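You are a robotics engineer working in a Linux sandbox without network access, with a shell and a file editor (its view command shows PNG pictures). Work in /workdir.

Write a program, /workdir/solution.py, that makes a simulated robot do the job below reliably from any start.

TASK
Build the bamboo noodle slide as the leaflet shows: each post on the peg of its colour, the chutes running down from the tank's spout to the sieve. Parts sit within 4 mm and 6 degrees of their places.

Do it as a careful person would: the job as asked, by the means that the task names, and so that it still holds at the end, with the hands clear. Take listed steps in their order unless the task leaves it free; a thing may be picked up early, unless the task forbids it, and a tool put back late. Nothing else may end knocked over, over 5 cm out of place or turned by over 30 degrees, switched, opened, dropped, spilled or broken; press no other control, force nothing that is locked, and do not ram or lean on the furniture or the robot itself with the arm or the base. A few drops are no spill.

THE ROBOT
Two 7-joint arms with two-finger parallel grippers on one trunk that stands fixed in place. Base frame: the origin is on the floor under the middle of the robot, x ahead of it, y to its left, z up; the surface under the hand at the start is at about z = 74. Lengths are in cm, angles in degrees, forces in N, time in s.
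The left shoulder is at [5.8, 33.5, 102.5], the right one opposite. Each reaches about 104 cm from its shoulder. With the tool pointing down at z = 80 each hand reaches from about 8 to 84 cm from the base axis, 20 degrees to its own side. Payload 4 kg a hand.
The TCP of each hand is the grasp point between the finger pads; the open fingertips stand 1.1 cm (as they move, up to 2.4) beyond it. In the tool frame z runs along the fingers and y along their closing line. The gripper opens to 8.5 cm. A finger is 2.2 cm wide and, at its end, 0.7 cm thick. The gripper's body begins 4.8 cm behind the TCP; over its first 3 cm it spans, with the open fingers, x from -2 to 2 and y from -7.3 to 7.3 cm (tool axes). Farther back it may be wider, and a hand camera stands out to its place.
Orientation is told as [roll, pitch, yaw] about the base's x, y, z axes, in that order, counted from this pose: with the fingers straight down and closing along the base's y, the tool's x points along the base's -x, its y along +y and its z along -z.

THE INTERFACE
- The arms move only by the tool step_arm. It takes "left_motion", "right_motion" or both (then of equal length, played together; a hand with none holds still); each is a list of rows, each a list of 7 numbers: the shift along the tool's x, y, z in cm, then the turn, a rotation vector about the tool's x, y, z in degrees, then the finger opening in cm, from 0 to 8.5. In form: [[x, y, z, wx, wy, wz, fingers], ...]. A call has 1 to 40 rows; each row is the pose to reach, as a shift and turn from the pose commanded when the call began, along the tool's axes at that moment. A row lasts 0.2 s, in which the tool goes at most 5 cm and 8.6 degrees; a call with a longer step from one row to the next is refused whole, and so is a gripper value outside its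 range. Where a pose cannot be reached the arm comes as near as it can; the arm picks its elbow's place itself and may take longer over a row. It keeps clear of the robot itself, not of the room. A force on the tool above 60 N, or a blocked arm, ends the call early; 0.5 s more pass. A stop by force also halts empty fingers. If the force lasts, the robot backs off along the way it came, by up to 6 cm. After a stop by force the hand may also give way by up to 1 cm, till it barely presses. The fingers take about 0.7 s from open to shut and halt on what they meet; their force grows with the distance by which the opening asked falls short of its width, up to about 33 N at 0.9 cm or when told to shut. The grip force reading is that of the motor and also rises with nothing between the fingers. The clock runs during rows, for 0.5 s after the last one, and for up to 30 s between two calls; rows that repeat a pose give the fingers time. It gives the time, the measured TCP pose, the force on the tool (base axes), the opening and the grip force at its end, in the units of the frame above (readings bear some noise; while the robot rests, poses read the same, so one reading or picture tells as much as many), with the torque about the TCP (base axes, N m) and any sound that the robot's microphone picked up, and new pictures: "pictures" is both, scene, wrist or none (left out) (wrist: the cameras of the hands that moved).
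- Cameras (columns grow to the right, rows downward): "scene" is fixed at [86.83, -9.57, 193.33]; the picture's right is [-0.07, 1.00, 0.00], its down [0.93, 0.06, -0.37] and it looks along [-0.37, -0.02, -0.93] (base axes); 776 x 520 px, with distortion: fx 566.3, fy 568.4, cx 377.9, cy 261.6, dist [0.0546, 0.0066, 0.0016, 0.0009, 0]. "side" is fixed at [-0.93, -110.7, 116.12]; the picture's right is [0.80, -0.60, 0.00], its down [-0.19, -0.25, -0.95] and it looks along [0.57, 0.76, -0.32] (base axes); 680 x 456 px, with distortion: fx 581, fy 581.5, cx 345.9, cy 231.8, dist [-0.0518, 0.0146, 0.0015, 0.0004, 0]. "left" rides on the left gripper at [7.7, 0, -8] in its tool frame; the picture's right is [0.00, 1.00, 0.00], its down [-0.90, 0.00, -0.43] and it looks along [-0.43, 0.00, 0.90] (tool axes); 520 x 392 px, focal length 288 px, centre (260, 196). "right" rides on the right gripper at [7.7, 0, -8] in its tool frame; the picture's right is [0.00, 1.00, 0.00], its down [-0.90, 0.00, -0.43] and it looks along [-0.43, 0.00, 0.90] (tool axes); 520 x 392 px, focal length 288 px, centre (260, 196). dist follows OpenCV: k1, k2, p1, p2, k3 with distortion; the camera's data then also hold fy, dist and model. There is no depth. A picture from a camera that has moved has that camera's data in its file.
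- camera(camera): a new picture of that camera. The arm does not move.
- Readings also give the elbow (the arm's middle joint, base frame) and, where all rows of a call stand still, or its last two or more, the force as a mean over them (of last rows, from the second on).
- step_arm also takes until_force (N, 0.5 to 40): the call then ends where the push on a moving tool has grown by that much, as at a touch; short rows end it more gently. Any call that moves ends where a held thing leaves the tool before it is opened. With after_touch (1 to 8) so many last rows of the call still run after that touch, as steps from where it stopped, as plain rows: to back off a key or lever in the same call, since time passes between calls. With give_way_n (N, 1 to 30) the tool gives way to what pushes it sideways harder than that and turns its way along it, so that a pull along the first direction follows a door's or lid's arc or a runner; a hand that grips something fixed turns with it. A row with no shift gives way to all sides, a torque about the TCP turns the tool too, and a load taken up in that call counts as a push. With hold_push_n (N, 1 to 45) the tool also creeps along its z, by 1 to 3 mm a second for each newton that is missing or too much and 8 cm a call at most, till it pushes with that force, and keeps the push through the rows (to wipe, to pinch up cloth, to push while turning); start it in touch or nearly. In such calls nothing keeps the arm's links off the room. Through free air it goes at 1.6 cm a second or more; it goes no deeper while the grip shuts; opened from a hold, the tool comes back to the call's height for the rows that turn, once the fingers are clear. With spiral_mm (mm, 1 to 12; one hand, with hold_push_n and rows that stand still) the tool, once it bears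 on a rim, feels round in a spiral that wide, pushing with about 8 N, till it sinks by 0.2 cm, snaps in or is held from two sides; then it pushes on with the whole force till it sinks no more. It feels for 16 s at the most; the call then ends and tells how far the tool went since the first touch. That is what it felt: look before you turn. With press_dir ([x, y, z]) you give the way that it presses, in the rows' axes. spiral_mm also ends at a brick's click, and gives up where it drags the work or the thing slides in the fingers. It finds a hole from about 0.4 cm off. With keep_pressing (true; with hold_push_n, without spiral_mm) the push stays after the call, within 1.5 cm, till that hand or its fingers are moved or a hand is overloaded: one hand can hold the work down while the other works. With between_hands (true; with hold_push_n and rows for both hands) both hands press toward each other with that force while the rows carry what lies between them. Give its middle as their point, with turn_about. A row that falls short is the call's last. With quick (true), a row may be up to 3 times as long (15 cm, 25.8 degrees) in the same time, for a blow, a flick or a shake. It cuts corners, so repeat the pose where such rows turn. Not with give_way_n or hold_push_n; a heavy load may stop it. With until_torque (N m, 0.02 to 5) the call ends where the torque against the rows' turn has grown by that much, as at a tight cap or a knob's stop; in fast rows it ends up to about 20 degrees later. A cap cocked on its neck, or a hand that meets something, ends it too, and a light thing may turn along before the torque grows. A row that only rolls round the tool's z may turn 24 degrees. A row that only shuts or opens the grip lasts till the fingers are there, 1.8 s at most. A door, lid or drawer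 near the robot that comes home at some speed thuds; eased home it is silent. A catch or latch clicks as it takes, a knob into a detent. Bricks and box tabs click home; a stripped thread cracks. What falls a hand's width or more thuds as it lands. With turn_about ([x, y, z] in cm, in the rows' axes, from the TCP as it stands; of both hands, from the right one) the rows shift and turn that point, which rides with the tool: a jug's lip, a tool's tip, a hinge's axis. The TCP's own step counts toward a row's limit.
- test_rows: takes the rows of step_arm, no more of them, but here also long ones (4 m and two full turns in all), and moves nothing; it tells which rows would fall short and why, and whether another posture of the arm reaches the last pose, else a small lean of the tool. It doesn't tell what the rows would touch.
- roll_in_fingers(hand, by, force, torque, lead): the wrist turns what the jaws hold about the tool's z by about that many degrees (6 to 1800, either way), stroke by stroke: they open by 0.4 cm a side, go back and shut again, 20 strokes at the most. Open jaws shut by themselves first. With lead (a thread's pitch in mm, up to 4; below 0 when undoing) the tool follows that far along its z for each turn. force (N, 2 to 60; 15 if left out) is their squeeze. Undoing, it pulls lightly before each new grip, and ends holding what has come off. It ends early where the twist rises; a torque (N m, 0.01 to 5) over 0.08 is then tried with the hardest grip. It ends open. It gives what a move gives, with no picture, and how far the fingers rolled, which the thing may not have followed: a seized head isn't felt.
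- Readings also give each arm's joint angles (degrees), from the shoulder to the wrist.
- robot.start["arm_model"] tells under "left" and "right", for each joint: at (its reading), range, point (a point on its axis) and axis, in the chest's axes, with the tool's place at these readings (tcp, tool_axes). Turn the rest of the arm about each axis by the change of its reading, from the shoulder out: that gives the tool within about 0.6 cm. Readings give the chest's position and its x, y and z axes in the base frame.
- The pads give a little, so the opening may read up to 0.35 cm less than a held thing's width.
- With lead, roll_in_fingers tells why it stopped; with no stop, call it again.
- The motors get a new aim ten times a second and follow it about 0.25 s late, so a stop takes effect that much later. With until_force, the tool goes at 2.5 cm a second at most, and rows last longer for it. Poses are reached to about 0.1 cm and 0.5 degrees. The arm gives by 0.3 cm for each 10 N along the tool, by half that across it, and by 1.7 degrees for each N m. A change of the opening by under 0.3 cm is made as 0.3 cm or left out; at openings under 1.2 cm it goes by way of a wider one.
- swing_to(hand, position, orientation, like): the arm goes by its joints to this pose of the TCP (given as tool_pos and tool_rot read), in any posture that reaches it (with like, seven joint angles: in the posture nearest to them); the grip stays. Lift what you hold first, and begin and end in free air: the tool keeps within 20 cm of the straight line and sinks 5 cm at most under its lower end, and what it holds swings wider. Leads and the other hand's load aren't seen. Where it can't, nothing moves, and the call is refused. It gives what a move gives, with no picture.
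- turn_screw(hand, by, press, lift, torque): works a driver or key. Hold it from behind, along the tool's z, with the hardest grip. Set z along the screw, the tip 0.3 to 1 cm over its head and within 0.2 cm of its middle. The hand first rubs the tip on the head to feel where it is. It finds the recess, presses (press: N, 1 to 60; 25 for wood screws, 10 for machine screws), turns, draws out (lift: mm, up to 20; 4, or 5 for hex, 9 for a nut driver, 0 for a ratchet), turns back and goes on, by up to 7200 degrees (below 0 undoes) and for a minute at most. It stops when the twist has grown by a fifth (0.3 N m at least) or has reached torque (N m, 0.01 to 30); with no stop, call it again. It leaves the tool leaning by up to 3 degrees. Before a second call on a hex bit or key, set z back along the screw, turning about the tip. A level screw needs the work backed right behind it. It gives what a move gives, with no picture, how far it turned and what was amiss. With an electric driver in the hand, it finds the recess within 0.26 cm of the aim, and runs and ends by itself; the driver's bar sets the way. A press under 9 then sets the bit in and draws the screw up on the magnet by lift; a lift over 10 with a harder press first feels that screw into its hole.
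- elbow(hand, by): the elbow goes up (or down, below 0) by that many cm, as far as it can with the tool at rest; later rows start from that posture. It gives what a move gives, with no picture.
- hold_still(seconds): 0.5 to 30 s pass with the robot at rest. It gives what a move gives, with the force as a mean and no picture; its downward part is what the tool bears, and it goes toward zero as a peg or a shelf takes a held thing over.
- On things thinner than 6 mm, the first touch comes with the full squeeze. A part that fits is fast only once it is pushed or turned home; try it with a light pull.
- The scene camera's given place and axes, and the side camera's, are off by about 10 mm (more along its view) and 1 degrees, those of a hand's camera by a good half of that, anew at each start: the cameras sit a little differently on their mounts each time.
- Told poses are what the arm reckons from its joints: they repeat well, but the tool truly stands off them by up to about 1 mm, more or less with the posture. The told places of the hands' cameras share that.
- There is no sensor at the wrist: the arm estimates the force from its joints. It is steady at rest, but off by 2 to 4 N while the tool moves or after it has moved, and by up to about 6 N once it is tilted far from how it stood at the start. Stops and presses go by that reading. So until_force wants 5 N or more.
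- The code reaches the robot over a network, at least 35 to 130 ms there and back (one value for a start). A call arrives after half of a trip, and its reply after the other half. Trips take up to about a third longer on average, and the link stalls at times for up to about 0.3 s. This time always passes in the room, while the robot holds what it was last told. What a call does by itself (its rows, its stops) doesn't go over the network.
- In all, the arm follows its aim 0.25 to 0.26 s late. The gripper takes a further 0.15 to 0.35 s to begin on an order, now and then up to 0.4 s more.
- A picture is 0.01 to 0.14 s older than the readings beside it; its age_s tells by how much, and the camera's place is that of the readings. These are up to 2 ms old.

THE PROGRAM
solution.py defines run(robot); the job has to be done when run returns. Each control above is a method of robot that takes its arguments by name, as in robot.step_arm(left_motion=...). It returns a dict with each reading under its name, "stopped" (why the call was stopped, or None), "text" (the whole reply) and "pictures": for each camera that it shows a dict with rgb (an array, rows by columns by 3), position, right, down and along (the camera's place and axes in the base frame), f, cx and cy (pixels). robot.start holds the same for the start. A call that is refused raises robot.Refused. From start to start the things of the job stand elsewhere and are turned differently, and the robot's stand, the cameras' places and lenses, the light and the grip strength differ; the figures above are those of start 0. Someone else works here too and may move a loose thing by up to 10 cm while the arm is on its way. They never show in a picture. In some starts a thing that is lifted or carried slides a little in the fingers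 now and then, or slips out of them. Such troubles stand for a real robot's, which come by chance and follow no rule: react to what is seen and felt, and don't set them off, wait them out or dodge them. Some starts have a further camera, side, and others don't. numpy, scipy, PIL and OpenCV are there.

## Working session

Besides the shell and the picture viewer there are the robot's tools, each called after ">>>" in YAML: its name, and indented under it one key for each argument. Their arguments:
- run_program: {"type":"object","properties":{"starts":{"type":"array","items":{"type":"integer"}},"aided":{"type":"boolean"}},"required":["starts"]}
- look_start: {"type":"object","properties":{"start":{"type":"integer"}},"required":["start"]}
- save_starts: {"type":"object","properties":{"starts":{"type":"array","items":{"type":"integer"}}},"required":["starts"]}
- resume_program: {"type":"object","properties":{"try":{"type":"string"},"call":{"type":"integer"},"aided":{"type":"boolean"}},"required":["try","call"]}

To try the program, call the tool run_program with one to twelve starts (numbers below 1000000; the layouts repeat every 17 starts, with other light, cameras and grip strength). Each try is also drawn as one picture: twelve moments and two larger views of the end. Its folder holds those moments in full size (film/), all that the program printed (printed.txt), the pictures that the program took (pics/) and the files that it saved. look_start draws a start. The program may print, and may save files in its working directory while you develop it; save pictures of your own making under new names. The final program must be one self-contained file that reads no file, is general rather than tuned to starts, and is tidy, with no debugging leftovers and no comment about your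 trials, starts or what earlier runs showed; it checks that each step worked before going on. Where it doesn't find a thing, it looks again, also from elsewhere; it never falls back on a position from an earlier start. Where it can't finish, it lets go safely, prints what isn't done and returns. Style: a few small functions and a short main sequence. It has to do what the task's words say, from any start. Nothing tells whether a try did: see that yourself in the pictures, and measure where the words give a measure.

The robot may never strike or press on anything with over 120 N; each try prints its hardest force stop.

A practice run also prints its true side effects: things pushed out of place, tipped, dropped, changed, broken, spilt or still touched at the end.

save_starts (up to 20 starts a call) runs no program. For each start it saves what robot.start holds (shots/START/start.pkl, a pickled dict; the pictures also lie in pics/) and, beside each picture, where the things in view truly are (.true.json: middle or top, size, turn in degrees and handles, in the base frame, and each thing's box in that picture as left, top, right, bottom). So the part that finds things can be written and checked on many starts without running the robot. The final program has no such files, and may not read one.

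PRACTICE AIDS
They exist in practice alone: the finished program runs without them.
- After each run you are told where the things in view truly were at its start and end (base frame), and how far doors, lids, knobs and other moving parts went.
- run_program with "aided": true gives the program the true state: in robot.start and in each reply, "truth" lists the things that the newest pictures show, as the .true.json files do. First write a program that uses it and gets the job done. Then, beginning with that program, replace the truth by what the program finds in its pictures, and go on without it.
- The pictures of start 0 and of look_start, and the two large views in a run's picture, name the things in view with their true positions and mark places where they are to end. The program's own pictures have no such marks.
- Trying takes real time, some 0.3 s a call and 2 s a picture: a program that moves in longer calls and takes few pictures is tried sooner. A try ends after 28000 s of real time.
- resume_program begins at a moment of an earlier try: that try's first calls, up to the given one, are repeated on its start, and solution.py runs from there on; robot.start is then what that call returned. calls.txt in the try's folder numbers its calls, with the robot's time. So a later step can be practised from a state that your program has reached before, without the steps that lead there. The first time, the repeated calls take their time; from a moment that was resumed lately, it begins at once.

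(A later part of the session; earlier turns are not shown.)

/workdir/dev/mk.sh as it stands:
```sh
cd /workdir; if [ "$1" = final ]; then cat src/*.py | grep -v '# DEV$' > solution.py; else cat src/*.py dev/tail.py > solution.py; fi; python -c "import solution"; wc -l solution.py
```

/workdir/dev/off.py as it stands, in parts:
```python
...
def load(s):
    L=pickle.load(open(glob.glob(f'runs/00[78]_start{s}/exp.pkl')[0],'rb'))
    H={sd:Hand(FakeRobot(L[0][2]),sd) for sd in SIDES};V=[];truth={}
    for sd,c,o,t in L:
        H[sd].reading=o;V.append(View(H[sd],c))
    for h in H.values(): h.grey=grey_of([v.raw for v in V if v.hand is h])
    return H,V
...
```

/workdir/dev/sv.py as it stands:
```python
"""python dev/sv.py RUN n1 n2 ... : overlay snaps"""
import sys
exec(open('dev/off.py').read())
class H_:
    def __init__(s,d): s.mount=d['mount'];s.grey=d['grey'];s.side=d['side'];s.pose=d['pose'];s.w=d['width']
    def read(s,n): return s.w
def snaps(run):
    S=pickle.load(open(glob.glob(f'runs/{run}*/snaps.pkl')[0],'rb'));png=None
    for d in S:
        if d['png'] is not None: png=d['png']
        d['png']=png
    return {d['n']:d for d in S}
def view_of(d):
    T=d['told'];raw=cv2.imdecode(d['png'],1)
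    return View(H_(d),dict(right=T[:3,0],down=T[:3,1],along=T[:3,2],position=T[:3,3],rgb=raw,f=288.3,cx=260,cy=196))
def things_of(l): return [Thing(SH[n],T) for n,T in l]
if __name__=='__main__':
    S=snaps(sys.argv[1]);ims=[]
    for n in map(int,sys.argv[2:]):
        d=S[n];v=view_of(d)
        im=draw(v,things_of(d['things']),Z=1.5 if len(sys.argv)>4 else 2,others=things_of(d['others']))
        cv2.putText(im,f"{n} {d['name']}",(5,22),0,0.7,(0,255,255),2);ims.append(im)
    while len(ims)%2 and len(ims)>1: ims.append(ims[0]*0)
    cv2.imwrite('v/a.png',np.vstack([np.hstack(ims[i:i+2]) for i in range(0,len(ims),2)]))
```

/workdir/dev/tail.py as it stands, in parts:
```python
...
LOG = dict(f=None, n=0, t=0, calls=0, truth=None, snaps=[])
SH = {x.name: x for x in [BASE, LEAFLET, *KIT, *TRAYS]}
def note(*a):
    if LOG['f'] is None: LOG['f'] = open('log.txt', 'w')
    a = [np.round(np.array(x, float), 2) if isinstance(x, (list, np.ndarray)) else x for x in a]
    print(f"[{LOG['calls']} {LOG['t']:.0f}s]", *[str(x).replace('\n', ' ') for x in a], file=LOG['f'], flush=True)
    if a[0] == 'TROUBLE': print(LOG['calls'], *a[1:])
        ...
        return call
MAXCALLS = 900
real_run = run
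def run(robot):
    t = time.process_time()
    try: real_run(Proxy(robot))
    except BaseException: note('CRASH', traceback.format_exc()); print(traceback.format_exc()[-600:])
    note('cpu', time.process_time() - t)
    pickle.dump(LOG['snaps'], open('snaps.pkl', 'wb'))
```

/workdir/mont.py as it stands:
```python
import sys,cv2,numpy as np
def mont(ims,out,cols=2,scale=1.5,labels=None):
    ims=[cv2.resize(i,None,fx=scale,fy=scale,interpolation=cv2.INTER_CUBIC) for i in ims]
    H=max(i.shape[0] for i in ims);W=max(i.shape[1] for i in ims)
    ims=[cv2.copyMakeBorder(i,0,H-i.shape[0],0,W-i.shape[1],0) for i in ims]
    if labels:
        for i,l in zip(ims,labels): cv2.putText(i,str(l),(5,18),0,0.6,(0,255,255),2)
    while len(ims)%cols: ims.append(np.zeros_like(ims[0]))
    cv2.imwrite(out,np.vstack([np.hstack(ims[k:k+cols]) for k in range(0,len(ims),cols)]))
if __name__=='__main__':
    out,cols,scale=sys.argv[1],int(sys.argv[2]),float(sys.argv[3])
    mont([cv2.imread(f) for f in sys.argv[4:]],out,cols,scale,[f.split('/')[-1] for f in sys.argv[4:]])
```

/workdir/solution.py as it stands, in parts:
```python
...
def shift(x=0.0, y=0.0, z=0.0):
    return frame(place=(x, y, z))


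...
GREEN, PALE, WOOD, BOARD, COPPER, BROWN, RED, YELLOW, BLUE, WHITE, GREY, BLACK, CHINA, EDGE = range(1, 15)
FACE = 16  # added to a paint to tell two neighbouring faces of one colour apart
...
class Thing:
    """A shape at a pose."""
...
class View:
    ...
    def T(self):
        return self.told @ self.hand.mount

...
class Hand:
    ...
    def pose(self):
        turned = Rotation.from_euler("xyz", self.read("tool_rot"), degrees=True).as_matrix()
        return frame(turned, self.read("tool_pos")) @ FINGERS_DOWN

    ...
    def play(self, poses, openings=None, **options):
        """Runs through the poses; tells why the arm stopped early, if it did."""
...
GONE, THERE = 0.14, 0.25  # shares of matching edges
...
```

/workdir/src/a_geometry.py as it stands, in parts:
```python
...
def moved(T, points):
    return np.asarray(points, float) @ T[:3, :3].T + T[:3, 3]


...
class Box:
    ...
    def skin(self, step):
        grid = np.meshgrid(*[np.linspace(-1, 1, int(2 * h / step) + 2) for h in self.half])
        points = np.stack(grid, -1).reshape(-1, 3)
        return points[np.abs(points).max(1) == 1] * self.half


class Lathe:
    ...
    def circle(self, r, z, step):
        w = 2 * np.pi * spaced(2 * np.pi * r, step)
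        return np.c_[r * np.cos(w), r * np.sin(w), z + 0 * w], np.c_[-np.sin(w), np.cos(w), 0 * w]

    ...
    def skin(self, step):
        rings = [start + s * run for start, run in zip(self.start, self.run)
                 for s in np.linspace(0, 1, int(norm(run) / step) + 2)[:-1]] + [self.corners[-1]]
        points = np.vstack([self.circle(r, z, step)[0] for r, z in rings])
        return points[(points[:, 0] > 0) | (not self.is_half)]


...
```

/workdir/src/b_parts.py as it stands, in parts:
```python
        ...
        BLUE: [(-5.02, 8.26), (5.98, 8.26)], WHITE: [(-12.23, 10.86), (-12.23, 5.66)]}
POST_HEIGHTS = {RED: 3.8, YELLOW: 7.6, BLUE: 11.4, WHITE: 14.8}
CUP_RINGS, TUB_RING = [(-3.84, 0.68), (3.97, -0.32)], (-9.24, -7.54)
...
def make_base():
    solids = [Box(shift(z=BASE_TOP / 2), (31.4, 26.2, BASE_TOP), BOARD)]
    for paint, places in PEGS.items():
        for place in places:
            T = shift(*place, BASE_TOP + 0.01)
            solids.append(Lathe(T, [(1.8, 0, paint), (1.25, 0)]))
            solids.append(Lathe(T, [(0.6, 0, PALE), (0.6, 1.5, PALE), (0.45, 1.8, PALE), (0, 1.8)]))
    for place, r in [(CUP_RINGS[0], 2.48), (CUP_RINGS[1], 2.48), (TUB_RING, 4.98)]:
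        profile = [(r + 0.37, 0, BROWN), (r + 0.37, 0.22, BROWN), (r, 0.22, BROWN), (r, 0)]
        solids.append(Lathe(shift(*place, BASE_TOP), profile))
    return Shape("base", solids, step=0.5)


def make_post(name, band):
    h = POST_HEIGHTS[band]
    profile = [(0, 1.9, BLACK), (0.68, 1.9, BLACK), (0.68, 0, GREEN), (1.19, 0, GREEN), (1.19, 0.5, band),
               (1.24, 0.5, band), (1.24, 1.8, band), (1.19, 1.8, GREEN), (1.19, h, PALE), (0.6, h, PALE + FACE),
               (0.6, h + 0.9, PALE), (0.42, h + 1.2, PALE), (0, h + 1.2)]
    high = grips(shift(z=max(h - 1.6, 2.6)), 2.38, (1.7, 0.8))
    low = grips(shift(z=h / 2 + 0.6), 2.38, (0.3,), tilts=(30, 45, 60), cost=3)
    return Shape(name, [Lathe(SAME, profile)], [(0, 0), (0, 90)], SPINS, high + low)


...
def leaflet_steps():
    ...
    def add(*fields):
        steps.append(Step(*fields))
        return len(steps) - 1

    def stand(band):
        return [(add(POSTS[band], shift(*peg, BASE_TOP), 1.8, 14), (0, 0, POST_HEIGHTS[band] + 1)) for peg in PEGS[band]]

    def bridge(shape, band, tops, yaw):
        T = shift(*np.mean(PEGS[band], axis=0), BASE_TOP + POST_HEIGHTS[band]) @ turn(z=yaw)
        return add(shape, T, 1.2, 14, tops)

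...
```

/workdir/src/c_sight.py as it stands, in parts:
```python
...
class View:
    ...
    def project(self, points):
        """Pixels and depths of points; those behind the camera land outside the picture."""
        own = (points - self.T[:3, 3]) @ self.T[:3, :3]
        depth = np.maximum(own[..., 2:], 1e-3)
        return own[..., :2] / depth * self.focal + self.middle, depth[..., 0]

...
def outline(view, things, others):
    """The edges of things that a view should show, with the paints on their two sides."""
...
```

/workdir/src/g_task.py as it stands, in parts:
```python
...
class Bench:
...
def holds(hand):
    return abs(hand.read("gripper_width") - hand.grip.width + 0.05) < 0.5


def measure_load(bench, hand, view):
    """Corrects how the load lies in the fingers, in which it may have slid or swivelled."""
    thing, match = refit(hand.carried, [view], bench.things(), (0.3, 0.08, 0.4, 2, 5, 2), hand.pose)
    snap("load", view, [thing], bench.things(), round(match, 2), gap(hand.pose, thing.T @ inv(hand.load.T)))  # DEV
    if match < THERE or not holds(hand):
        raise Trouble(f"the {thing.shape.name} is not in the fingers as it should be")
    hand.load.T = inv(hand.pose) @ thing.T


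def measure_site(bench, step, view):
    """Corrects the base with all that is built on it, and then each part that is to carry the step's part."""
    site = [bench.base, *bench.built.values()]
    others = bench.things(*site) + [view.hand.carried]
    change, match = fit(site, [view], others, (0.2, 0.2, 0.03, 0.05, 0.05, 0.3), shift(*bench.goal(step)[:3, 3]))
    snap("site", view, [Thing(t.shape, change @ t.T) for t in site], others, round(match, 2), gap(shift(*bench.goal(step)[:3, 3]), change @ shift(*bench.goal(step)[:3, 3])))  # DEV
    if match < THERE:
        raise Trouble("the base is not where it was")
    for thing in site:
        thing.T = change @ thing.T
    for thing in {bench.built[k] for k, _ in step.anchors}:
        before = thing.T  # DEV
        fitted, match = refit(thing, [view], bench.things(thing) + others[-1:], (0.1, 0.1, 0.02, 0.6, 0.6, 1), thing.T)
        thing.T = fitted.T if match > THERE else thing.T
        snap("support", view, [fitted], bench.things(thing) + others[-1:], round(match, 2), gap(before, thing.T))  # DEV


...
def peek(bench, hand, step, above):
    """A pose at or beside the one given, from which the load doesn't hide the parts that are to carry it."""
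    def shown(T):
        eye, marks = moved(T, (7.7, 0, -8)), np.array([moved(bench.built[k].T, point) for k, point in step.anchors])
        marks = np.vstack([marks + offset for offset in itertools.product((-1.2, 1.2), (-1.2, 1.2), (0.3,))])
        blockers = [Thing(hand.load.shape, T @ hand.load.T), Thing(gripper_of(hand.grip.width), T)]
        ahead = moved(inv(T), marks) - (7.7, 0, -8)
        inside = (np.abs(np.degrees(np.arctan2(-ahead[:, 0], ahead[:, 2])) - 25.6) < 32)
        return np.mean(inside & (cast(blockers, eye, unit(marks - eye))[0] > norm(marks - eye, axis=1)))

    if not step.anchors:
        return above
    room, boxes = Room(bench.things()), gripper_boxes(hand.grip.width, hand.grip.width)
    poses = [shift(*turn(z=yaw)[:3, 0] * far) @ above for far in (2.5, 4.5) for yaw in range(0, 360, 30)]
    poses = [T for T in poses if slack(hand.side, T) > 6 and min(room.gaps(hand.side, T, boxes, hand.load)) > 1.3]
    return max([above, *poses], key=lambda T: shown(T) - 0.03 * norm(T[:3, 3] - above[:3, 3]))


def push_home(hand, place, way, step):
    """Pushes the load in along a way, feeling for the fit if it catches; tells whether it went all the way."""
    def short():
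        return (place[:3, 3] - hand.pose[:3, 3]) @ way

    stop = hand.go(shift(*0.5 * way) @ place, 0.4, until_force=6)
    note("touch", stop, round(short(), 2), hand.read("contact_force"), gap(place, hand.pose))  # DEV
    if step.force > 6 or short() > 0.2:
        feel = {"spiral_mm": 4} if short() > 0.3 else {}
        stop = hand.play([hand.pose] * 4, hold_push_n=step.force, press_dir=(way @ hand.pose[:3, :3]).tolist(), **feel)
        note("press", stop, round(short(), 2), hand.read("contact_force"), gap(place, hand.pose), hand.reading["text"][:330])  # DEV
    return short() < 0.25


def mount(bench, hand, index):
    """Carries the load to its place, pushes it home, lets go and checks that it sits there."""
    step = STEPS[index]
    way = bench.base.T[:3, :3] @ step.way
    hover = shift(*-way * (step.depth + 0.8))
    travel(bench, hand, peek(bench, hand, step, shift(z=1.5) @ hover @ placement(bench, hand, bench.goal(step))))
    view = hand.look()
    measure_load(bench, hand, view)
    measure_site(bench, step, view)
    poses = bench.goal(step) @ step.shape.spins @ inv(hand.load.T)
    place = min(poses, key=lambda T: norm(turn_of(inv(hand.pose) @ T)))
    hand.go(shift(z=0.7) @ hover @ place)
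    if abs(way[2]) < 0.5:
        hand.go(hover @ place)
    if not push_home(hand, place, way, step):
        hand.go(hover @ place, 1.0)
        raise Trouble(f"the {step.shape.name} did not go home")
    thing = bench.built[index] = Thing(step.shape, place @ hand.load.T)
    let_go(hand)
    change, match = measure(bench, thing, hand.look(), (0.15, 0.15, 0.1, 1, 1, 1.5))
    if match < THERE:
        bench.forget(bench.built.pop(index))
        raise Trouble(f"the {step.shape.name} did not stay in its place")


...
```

View /workdir/v/a.png

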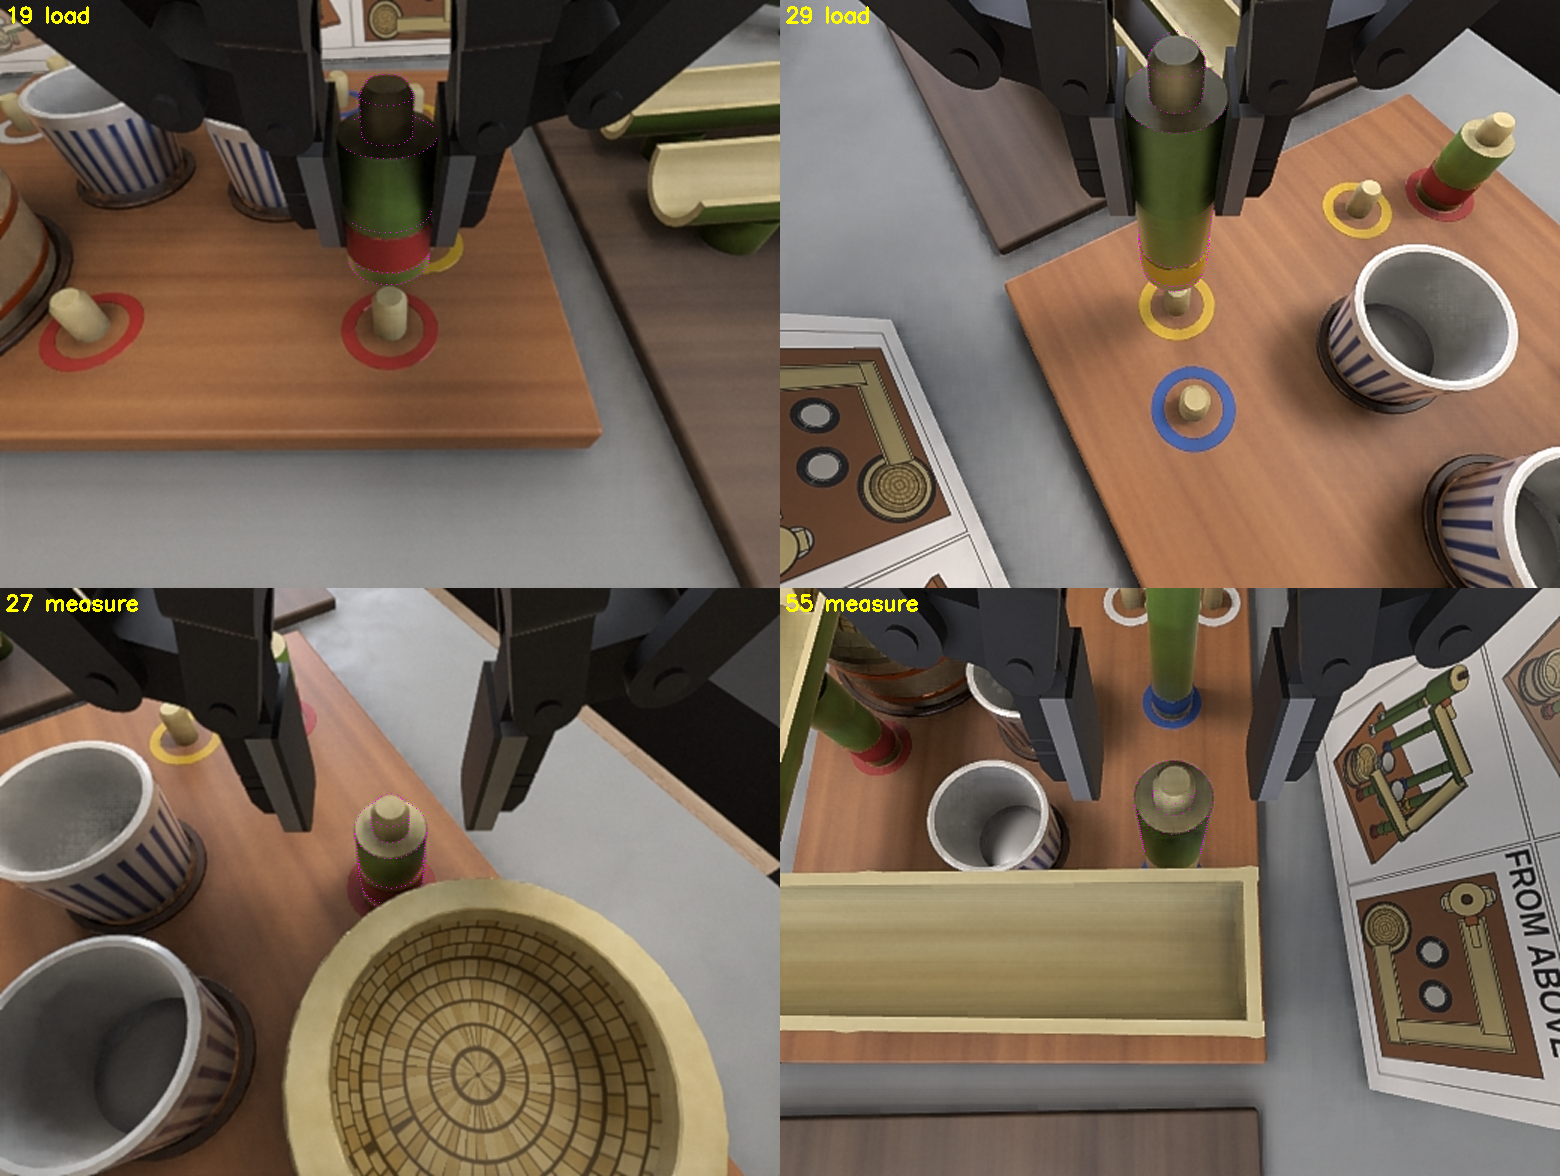

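```bash
cd /workdir; cat > dev/z.py <<'EOF'
"""zoomed crops: python dev/z.py RUN R x,y,z(own point or 'c') n1 n2 ..."""
import sys
argv=sys.argv[:];sys.argv=sys.argv[:1]
src=open('dev/sv.py').read().split("if __name__")[0];exec(src)
S=snaps(argv[1]);R=float(argv[2]);ims=[]
for n in map(int,argv[4:]):
    d=S[n];v=view_of(d);th=things_of(d['things']);ot=things_of(d['others'])
    t=th[0]
    p=t.centre if argv[3]=='c' else moved(t.T,(0,0,t.shape.skin[:,2].max()-1)) if argv[3]=='top' else moved(t.T,eval(argv[3]))
    size=390;u,dp=v.project(p);r=R*v.focal/dp;k=size/2/r
    M=np.array([[-k,0,size/2+k*u[0]],[0,-k,size/2+k*u[1]]])
    raw=(255*(v.raw[:,:,::-1]/255)**0.7).astype('u1')
    im=cv2.warpAffine(raw,M,(size,size),flags=cv2.INTER_CUBIC)
    for q in v.project(outline(v,th,ot).points)[0]: cv2.circle(im,tuple((M@np.r_[q,1]).round().astype(int)),1,(255,0,255),-1)
    cv2.putText(im,f"{n}",(5,22),0,0.7,(0,255,255),2);ims.append(im)
while len(ims)%4: ims.append(ims[0]*0)
cv2.imwrite('v/a.png',np.vstack([np.hstack(ims[i:i+4]) for i in range(0,len(ims),4)]))
EOF
python dev/z.py 010_start0 2.2 top 18 23 24 28 29 33 49 57 63 56 61 39; sed -n 1,200p fitshape.py | head -80
```

```text
import pickle,sys
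exec(open('shapes_dev.py').read())
from mont import mont
class V:
    def __init__(s,c,side,w):
        s.rgb=c['rgb'].astype('f4');s.side=side;s.f,s.cx,s.cy=c['f'],c['cx']-.5,c['cy']-.5;s.w=w
        R=np.array([c['right'],c['down'],c['along']]).T;U,_,Vt=np.linalg.svd(R);s.told=frame(U@Vt,c['position'])
    def T(s,p): return s.told@shift(*[p[s.side+k] for k in 'xyz'])@turn(*[p[s.side+k] for k in 'abc'])
    def tool(s): return s.told@inv(CAMT)
    def proj(s,X,p):
        Y=moved(inv(s.T(p)),X);return Y[:,:2]/Y[:,2:]*s.f+(s.cx,s.cy)
    def rays(s,uv,p): return unit(np.c_[(uv-(s.cx,s.cy))/s.f,np.ones(len(uv))])@s.T(p)[:3,:3].T
CAMT=frame(np.array([[0,1,0],[-.902,0,-.4317],[-.4317,0,.902]]).T,(7.7,0,-8))
def pose(p,n): return shift(*[p[n+'.'+k] for k in 'xyz'])@turn(p[n+'.a'],p[n+'.b'],0)@turn(z=p[n+'.c'])
def edges(solids,T,eye):
    X=[];D=[]
    for s in solids:
        W=T@s.T;x,d=s.edges(moved(inv(W),eye),.3137);X.append(moved(W,x));D.append(d@W[:3,:3].T)
    return np.vstack(X),np.vstack(D)
def match(v,name,kind,p,things,rng):
    eye=v.T(p)[:3,3];X,D=edges(things[name].shape.solids,pose(p,name),eye)
    uv=v.proj(X,p);t=unit(v.proj(X+.01*D,p)-uv);n=np.c_[t[:,1],-t[:,0]]
    ok=(uv>6).all(1)&(uv<(514,386)).all(1)&(moved(inv(v.T(p)),X)[:,2]>3);ix=np.flatnonzero(ok)
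    if len(ix)<10:return None
    uv,n,X=uv[ix],n[ix],X[ix]
    al=list(things.values())+[Thing(Shape('f',fingers(v.w),3),v.tool())]
    da,pa,oa=cast(al,eye,v.rays(uv-.15*n,p));db,pb,ob=cast(al,eye,v.rays(uv+.15*n,p))
    dark=cv2.dilate((cv2.blur(v.rgb,(5,5)).max(2)<45).astype('u1'),np.ones((5,5)))
    ok=((pa!=pb)|(oa!=ob))&(np.minimum(da,db)>norm(X-eye,axis=1)-.5)&(pa!=BLACK)&(pb!=BLACK)
    for e in(-8,8): ok&=cast(al[-1:],eye,v.rays(uv+e*n,p))[1]==0
    ix,uv,n=ix[ok],uv[ok],n[ok]
    if len(ix)<10:return None
    ts=np.arange(-rng-1,rng+1.01,.25);S=(uv[:,None]+ts[None,:,None]*n[:,None]).astype('f4')
    pr=cv2.remap(cv2.GaussianBlur(v.rgb,(0,0),.6),S[...,0],S[...,1],cv2.INTER_CUBIC)
    G=norm(pr[:,4:]-pr[:,:-4],axis=2);tt=ts[2:-2]
    pk=np.zeros_like(G);pk[:,1:-1]=(G[:,1:-1]>=G[:,2:])&(G[:,1:-1]>=G[:,:-2])
    sc=np.sqrt(G)*pk*np.exp(-.5*(tt/rng*1.5)**2);k=sc.argmax(1).clip(1,len(tt)-2);r=np.arange(len(k))
    a,b,c=G[r,k-1],G[r,k],G[r,k+1];off=tt[k]+.25*np.clip(.5*(a-c)/np.minimum(a-2*b+c,-1e-6),-.5,.5)
    ok=(b>9)&(sc.max(1)>0)
    return ix[ok],n[ok],(uv+off[:,None]*n)[ok],uv
def fit(p,inst,pairs,free,rngs,sig={}):
    p0=dict(p)
    for rng in rngs:
        things={n:Thing(Shape(k,MAKE[k](p),2),pose(p,n)) for n,k in inst.items()}
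        M=[(v,n,m) for v,n in pairs if (m:=match(v,n,inst[n],p,things,rng))]
        def res(q,key=None,base=None):
            sol={};out=[]
            for j,(v,n,m) in enumerate(M):
                if key and (('.' in key and key.split('.')[0]!=n) or (key[:-1] in('left','right') and key[:-1]!=v.side) or (key in P and key not in USES[inst[n]])): out.append(base[j]);continue
                if inst[n] not in sol: sol[inst[n]]=MAKE[inst[n]](q)
                X,_=edges(sol[inst[n]],pose(q,n),v.T(q)[:3,3])
                out.append(((v.proj(X[m[0].clip(0,len(X)-1)],q)-m[2])*m[1]).sum(1))
            return out
        r0=res(p);r=np.concatenate(r0);J=np.array([(np.concatenate(res({**p,k:p[k]+1e-5},k,r0))-r)/1e-5 for k in free]).T
        J[np.abs(J)>1e3]=0
        s=np.array([sig.get(k,2 if k[-1] in 'abc' and(k not in P) or k in('cs','bs') else .5) for k in free]);x0=np.array([p[k]-p0[k] for k in free]);dx=np.zeros(len(free))
        for it in range(6):
            w=1/(1+((r+J@dx)/(.3+rng*.1))**2);H=J.T@(J*w[:,None])+np.diag(1/s**2);dx=np.linalg.solve(H,-(J.T@(w*r)+x0/s**2))
        for k,d in zip(free,dx):p[k]+=d
    print('n',len(r),'mad',np.median(abs(r)).round(3));sd=np.sqrt(np.diag(inv(H)))
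    print(' '.join(f'{k}={p[k]:.2f}'+(f'(±{e:.2f})' if e>.06 else '') for k,e in zip(free,sd)))
class Spy(dict):
    def __getitem__(s,k): s.used.add(k);return dict.__getitem__(s,k)
USES={}
for k,f in MAKE.items(): q=Spy(P);q.used=set();f(q);USES[k]=q.used
def overlay(v,names,p,inst,Z=4,pad=12,crop=True):
    things={n:Thing(Shape(k,MAKE[k](p),2),pose(p,n)) for n,k in inst.items()}
    im=cv2.resize(v.rgb[:,:,::-1].astype('u1'),None,fx=Z,fy=Z,interpolation=cv2.INTER_CUBIC);al=[]
    for n in names:
        m=match(v,n,inst[n],p,things,2)
        if m:
            al.append(m[3])
            for u in m[3]: cv2.circle(im,tuple(((u+.5)*Z-.5).round().astype(int)),1,(255,0,255),-1)
    if al and crop:
        al=np.vstack(al);a=((al.min(0)-pad).clip(0)*Z).astype(int);b=((al.max(0)+pad)*Z).astype(int);im=im[a[1]:b[1],a[0]:b[0]]
    return im[::-1,::-1].copy()
log=pickle.load(open('runs/003_start0/exp2.pkl','rb'))
vs=[V(o['pictures'][s],s,8.5) for n,s,o in log]
vs5=[V(c,s,8.5) for n,s,c,o in pickle.load(open('runs/005_start0/exp.pkl','rb'))[:-1]]
vs4=[V(c,s,o[s+'_gripper_width']) for n,s,c,o in pickle.load(open('runs/004_start0/exp.pkl','rb'))]
```

View /workdir/v/a.png

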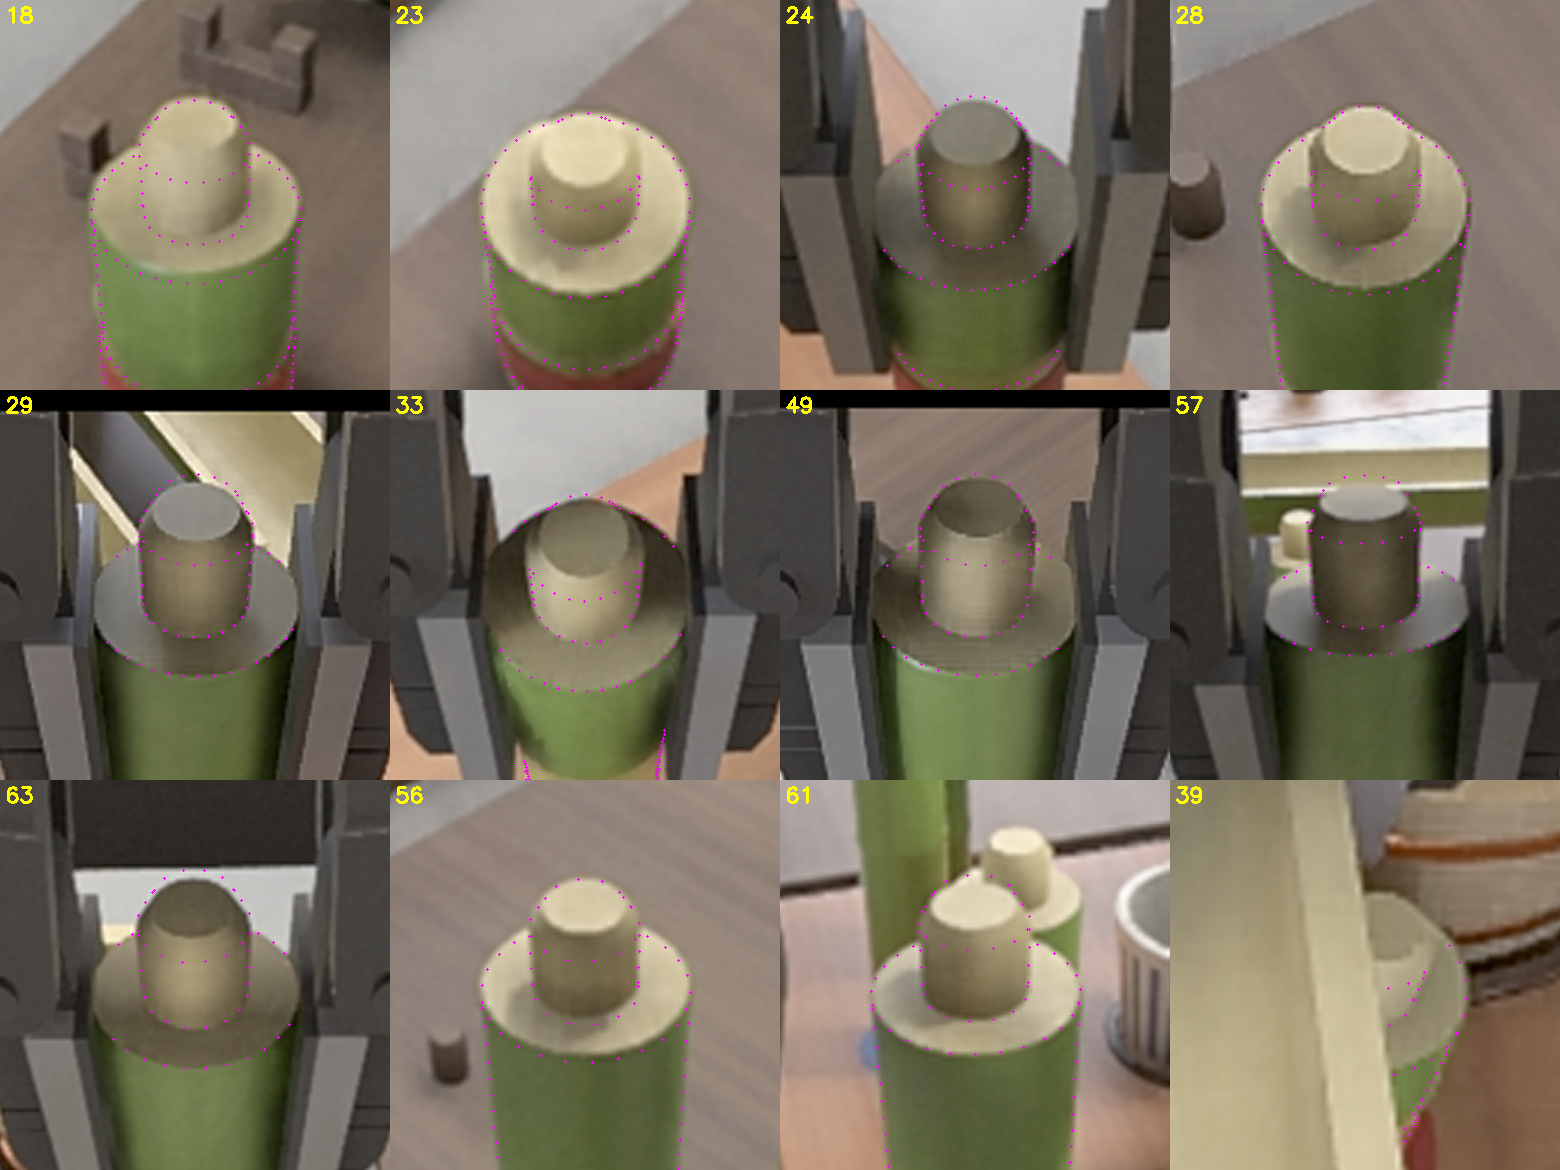

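```bash
cd /workdir; python - <<'EOF'
import re
p='src/b_parts.py';s=open(p).read()
s=s.replace("POST_HEIGHTS = {RED: 3.8, YELLOW: 7.6, BLUE: 11.4, WHITE: 14.8}","POST_HEIGHTS = {RED: 4.0, YELLOW: 7.8, BLUE: 11.6, WHITE: 15.0}")
s=s.replace("(0.6, h + 0.9, PALE), (0.42, h + 1.2, PALE), (0, h + 1.2)]","(0.6, h + 0.85, PALE + FACE), (0.47, h + 1, PALE), (0, h + 1)]")
s=s.replace("max(h - 1.6, 2.6)","max(h - 1.8, 2.6)").replace("shift(z=h / 2 + 0.6)","shift(z=h / 2 + 0.5)")
s=s.replace("[(0.6, 0, PALE), (0.6, 1.5, PALE), (0.45, 1.8, PALE), (0, 1.8)]","[(0.6, 0, PALE), (0.6, 1.6, PALE), (0.45, 1.8, PALE + FACE), (0, 1.8)]")
s=s.replace("return add(shape, T, 1.2, 14, tops)","return add(shape, T, 1.0, 14, tops)").replace("POST_HEIGHTS[band] + 1))","POST_HEIGHTS[band] + 0.8))")
open(p,'w').write(s)
p='src/g_task.py';s=open(p).read()
s=s.replace("(0.1, 0.1, 0.02, 0.6, 0.6, 1), thing.T)","(0.1, 0.1, 0.02, 0.1, 0.1, 1), thing.T)")
s=s.replace("for far in (2.5, 4.5) for","for far in (2.5, 4.5, 6.5, 8) for")
s=s.replace("- 0.03 * norm(T[:3, 3] - above[:3, 3]))","- 0.02 * norm(T[:3, 3] - above[:3, 3]))")
s=s.replace("if match < THERE or not holds(hand):","if match < GONE or not holds(hand):")
s=s.replace("""        feel = {"spiral_mm": 4} if short() > 0.3 else {}
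        stop = hand.play([hand.pose] * 4, hold_push_n=step.force, press_dir=(way @ hand.pose[:3, :3]).tolist(), **feel)
""","""        stop = hand.play([hand.pose] * 4, hold_push_n=step.force, press_dir=(way @ hand.pose[:3, :3]).tolist())
""").replace(', hand.reading["text"][:330])  # DEV',')  # DEV')
s=s.replace('note("touch", stop,','note("touch", bool(stop),')
s=s.replace("(0.15, 0.15, 0.1, 1, 1, 1.5))\n    if match < THERE:","(0.15, 0.15, 0.1, 0.3, 0.3, 1.5))\n    if match < THERE:")
open(p,'w').write(s)
p='dev/tail.py';s=open(p).read()
s=s.replace("MAXCALLS = 900\n","""MAXCALLS = 900
RESUME = None
def dump(t): return None if t is None else (t.shape.name, t.T)
def undump(d): return None if d is None else Thing(SH[d[0]], d[1])
real_build, real_survey = build, survey
STATES = {}
def build(bench, index):
    if RESUME and index < RESUME[1]: return
    STATES[index] = dict(call=LOG['calls'], base=dump(bench.base), area=bench.area, fixtures=list(map(dump, bench.fixtures)), loose=list(map(dump, bench.loose)),
        built={k: dump(t) for k, t in bench.built.items()}, hands=[(h.mount, h.grey, h.opening) for h in bench.hands])
    pickle.dump(STATES, open('states.pkl', 'wb'))
    note('STEP', index)
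    real_build(bench, index)
    if RESUME and len(RESUME) > 2 and index >= RESUME[2]: raise SystemExit
def survey(bench):
    if not RESUME: return real_survey(bench)
    d = RESUME[0]; LOG['calls'] = d['call']
    bench.base, bench.area, bench.fixtures, bench.loose = undump(d['base']), d['area'], list(map(undump, d['fixtures'])), list(map(undump, d['loose']))
    bench.built = {k: undump(t) for k, t in d['built'].items()}
    for h, (h.mount, h.grey, h.opening) in ((h, x) for h, x in zip(bench.hands, d['hands'])): pass
""")
open(p,'w').write(s)
EOF
cat > dev/res.py <<'EOF'
"""python dev/res.py RUN STEP [LAST] : builds a solution.py that resumes at a step; prints the call number"""
import sys,pickle,glob,os,base64
os.system('sh dev/mk.sh')
d=pickle.load(open(glob.glob(f'runs/{sys.argv[1]}*/states.pkl')[0],'rb'))[int(sys.argv[2])]
open('solution.py','a').write(f"\nimport base64\nRESUME=(pickle.loads(base64.b64decode({base64.b64encode(pickle.dumps(d))!r})),{','.join(sys.argv[2:])})\n")
if os.path.exists('dev/extra.py'): open('solution.py','a').write(open('dev/extra.py').read())
print('call',d['call'])
EOF
sh dev/mk.sh; tail -3 runs/010_start0/calls.txt | cut -c1-200
```

```text
1585 solution.py
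275 634.2 s step_arm
276 651.4 s step_arm
277 652.5 s step_arm
```

>>> run_program:
  starts: [0,1]
  aided: true

```text
start 0: the program ran to its end; ended at 616 s after 289 calls; force stops 0; side effects: none; picture: runs/011_start0/film.png
truly, at the start (base frame, cm): noodle slide base middle [48.6, -19.4, 75.7], turned -91.0 degrees; red-banded bamboo post middle [51.0, 3.0, 77.3], turned -90.0 degrees; red-banded bamboo post middle [37.2, 14.3, 77.3], turned -138.0 degrees; yellow-banded bamboo post middle [51.0, 9.2, 79.2], turned -90.0 degrees; yellow-banded bamboo post middle [61.6, 36.2, 78.4], turned -4.0 degrees; blue-banded bamboo post middle [51.0, 15.4, 81.1], turned -90.0 degrees; blue-banded bamboo post middle [57.8, 15.4, 81.1], turned -90.0 degrees; white-banded bamboo post middle [51.0, 21.6, 82.8], turned -90.0 degrees; white-banded bamboo post middle [57.8, 21.6, 82.8], turned -90.0 degrees; bamboo chute middle [44.6, -49.6, 77.2], turned 90.0 degrees; bamboo chute middle [51.4, -49.6, 77.2], turned 90.0 degrees; bamboo chute middle [73.7, -59.7, 76.4], turned -122.0 degrees; bamboo water tank middle [35.6, 24.9, 78.5], turned -142.0 degrees; cane spout middle [54.3, 5.4, 75.4], turned -91.0 degrees; tank lid middle [49.2, 30.4, 75.3], turned -135.0 degrees; striped dipping cup middle [43.2, 11.7, 77.1], turned -90.0 degrees
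truly, at the end (base frame, cm): noodle slide base middle [48.6, -19.4, 75.7], turned -91.0 degrees; red-banded bamboo post middle [39.5, -17.2, 78.1], turned -76.0 degrees; red-banded bamboo post middle [39.3, -28.2, 78.1], turned 161.0 degrees; yellow-banded bamboo post middle [54.8, -30.0, 80.0], turned -91.0 degrees; yellow-banded bamboo post middle [43.8, -29.8, 80.0], turned -38.0 degrees; blue-banded bamboo post middle [56.9, -14.5, 81.9], turned -91.0 degrees; blue-banded bamboo post middle [56.6, -25.5, 81.9], turned 134.0 degrees; white-banded bamboo post middle [54.4, -7.3, 83.6], turned -91.0 degrees; white-banded bamboo post middle [59.6, -7.4, 83.6], turned -62.0 degrees; bamboo chute middle [49.2, -29.9, 85.8], turned 179.0 degrees; bamboo chute middle [39.4, -22.7, 82.0], turned 89.0 degrees; bamboo chute middle [56.8, -20.0, 89.6], turned -91.0 degrees; bamboo water tank middle [57.0, -8.1, 94.6], turned -91.0 degrees; cane spout middle [56.9, -12.9, 93.9], turned 89.0 degrees; tank lid middle [57.1, -7.3, 99.2], turned 149.0 degrees; striped dipping cup middle [49.3, -15.6, 77.9], turned -90.0 degrees
169 9 the chute did not go home

start 1: the program ran to its end; ended at 581 s after 300 calls; force stops 0; side effects: slide chute2 is still touched; picture: runs/011_start1/film.png
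truly, at the start (base frame, cm): noodle slide base middle [50.6, -24.8, 75.7], turned -89.0 degrees; red-banded bamboo post middle [51.0, -2.0, 77.3], turned -90.0 degrees; red-banded bamboo post middle [55.5, -4.5, 77.3], turned 112.0 degrees; yellow-banded bamboo post middle [51.0, 4.2, 79.2], turned -90.0 degrees; yellow-banded bamboo post middle [28.3, 11.4, 78.4], turned 20.0 degrees; blue-banded bamboo post middle [51.0, 10.4, 81.1], turned -90.0 degrees; blue-banded bamboo post middle [57.8, 10.4, 81.1], turned -90.0 degrees; white-banded bamboo post middle [51.0, 16.6, 82.8], turned -90.0 degrees; white-banded bamboo post middle [57.8, 16.6, 82.8], turned -90.0 degrees; bamboo chute middle [47.2, -54.1, 77.2], turned 90.0 degrees; bamboo chute middle [54.0, -54.1, 77.2], turned 90.0 degrees; bamboo chute middle [60.8, -54.1, 77.2], turned -90.0 degrees; bamboo water tank middle [60.2, 26.8, 78.0], turned 53.0 degrees; cane spout middle [26.7, 16.7, 74.6], turned 113.0 degrees; tank lid middle [35.2, 6.7, 76.1], turned -90.0 degrees; striped dipping cup middle [45.5, 9.0, 77.1], turned -179.0 degrees
truly, at the end (base frame, cm): noodle slide base middle [50.6, -24.8, 75.7], turned -89.0 degrees; red-banded bamboo post middle [41.5, -23.0, 78.1], turned -89.0 degrees; red-banded bamboo post middle [41.6, -34.0, 78.1], turned 99.0 degrees; yellow-banded bamboo post middle [46.2, -35.3, 80.0], turned -118.0 degrees; yellow-banded bamboo post middle [57.1, -35.2, 80.0], turned 18.0 degrees; blue-banded bamboo post middle [58.8, -19.7, 81.9], turned -89.0 degrees; blue-banded bamboo post middle [58.9, -30.7, 81.9], turned 76.0 degrees; white-banded bamboo post middle [56.1, -12.5, 83.6], turned -104.0 degrees; white-banded bamboo post middle [61.2, -12.5, 83.6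], turned -89.0 degrees; bamboo chute middle [41.5, -28.4, 82.0], turned 91.0 degrees; bamboo chute middle [51.6, -35.3, 85.8], turned -179.0 degrees; bamboo chute middle [59.0, -25.4, 90.8], turned -90.0 degrees; bamboo water tank middle [60.2, 26.8, 78.0], turned 53.0 degrees; cane spout middle [26.7, 16.7, 74.6], turned 113.0 degrees; tank lid middle [35.2, 6.7, 76.1], turned -90.0 degrees; striped dipping cup middle [50.3, -28.8, 77.9], turned 136.0 degrees
156 8 the chute did not go home
175 9 the chute did not go home
181 9 the chute did not go home
187 9 the chute did not go home
193 9 the chute did not go home
238 12 the white post did not go home
270 14 the chute did not go home
276 14 the chute did not go home
282 14 the chute did not go home
288 14 the chute did not go home
294 14 the chute did not go home
300 14 the chute did not go home
Traceback (most recent call last):
  File "solution.py", line 1582, in run
    try: real_run(Proxy(robot))
         ~~~~~~~~^^^^^^^^^^^^^^
  File "solution.py", line 1518, in run
    build(bench, index)
    ~~~~~^^^^^^^^^^^^^^
  File "solution.py", line 1571, in build
    real_build(bench, index)
    ~~~~~~~~~~^^^^^^^^^^^^^^
  File "solution.py", line 1511, in build
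    raise Trouble(f"{step.shape.name}: {reason}")
<run_path>.Trouble: chute: the chute did not go home
```

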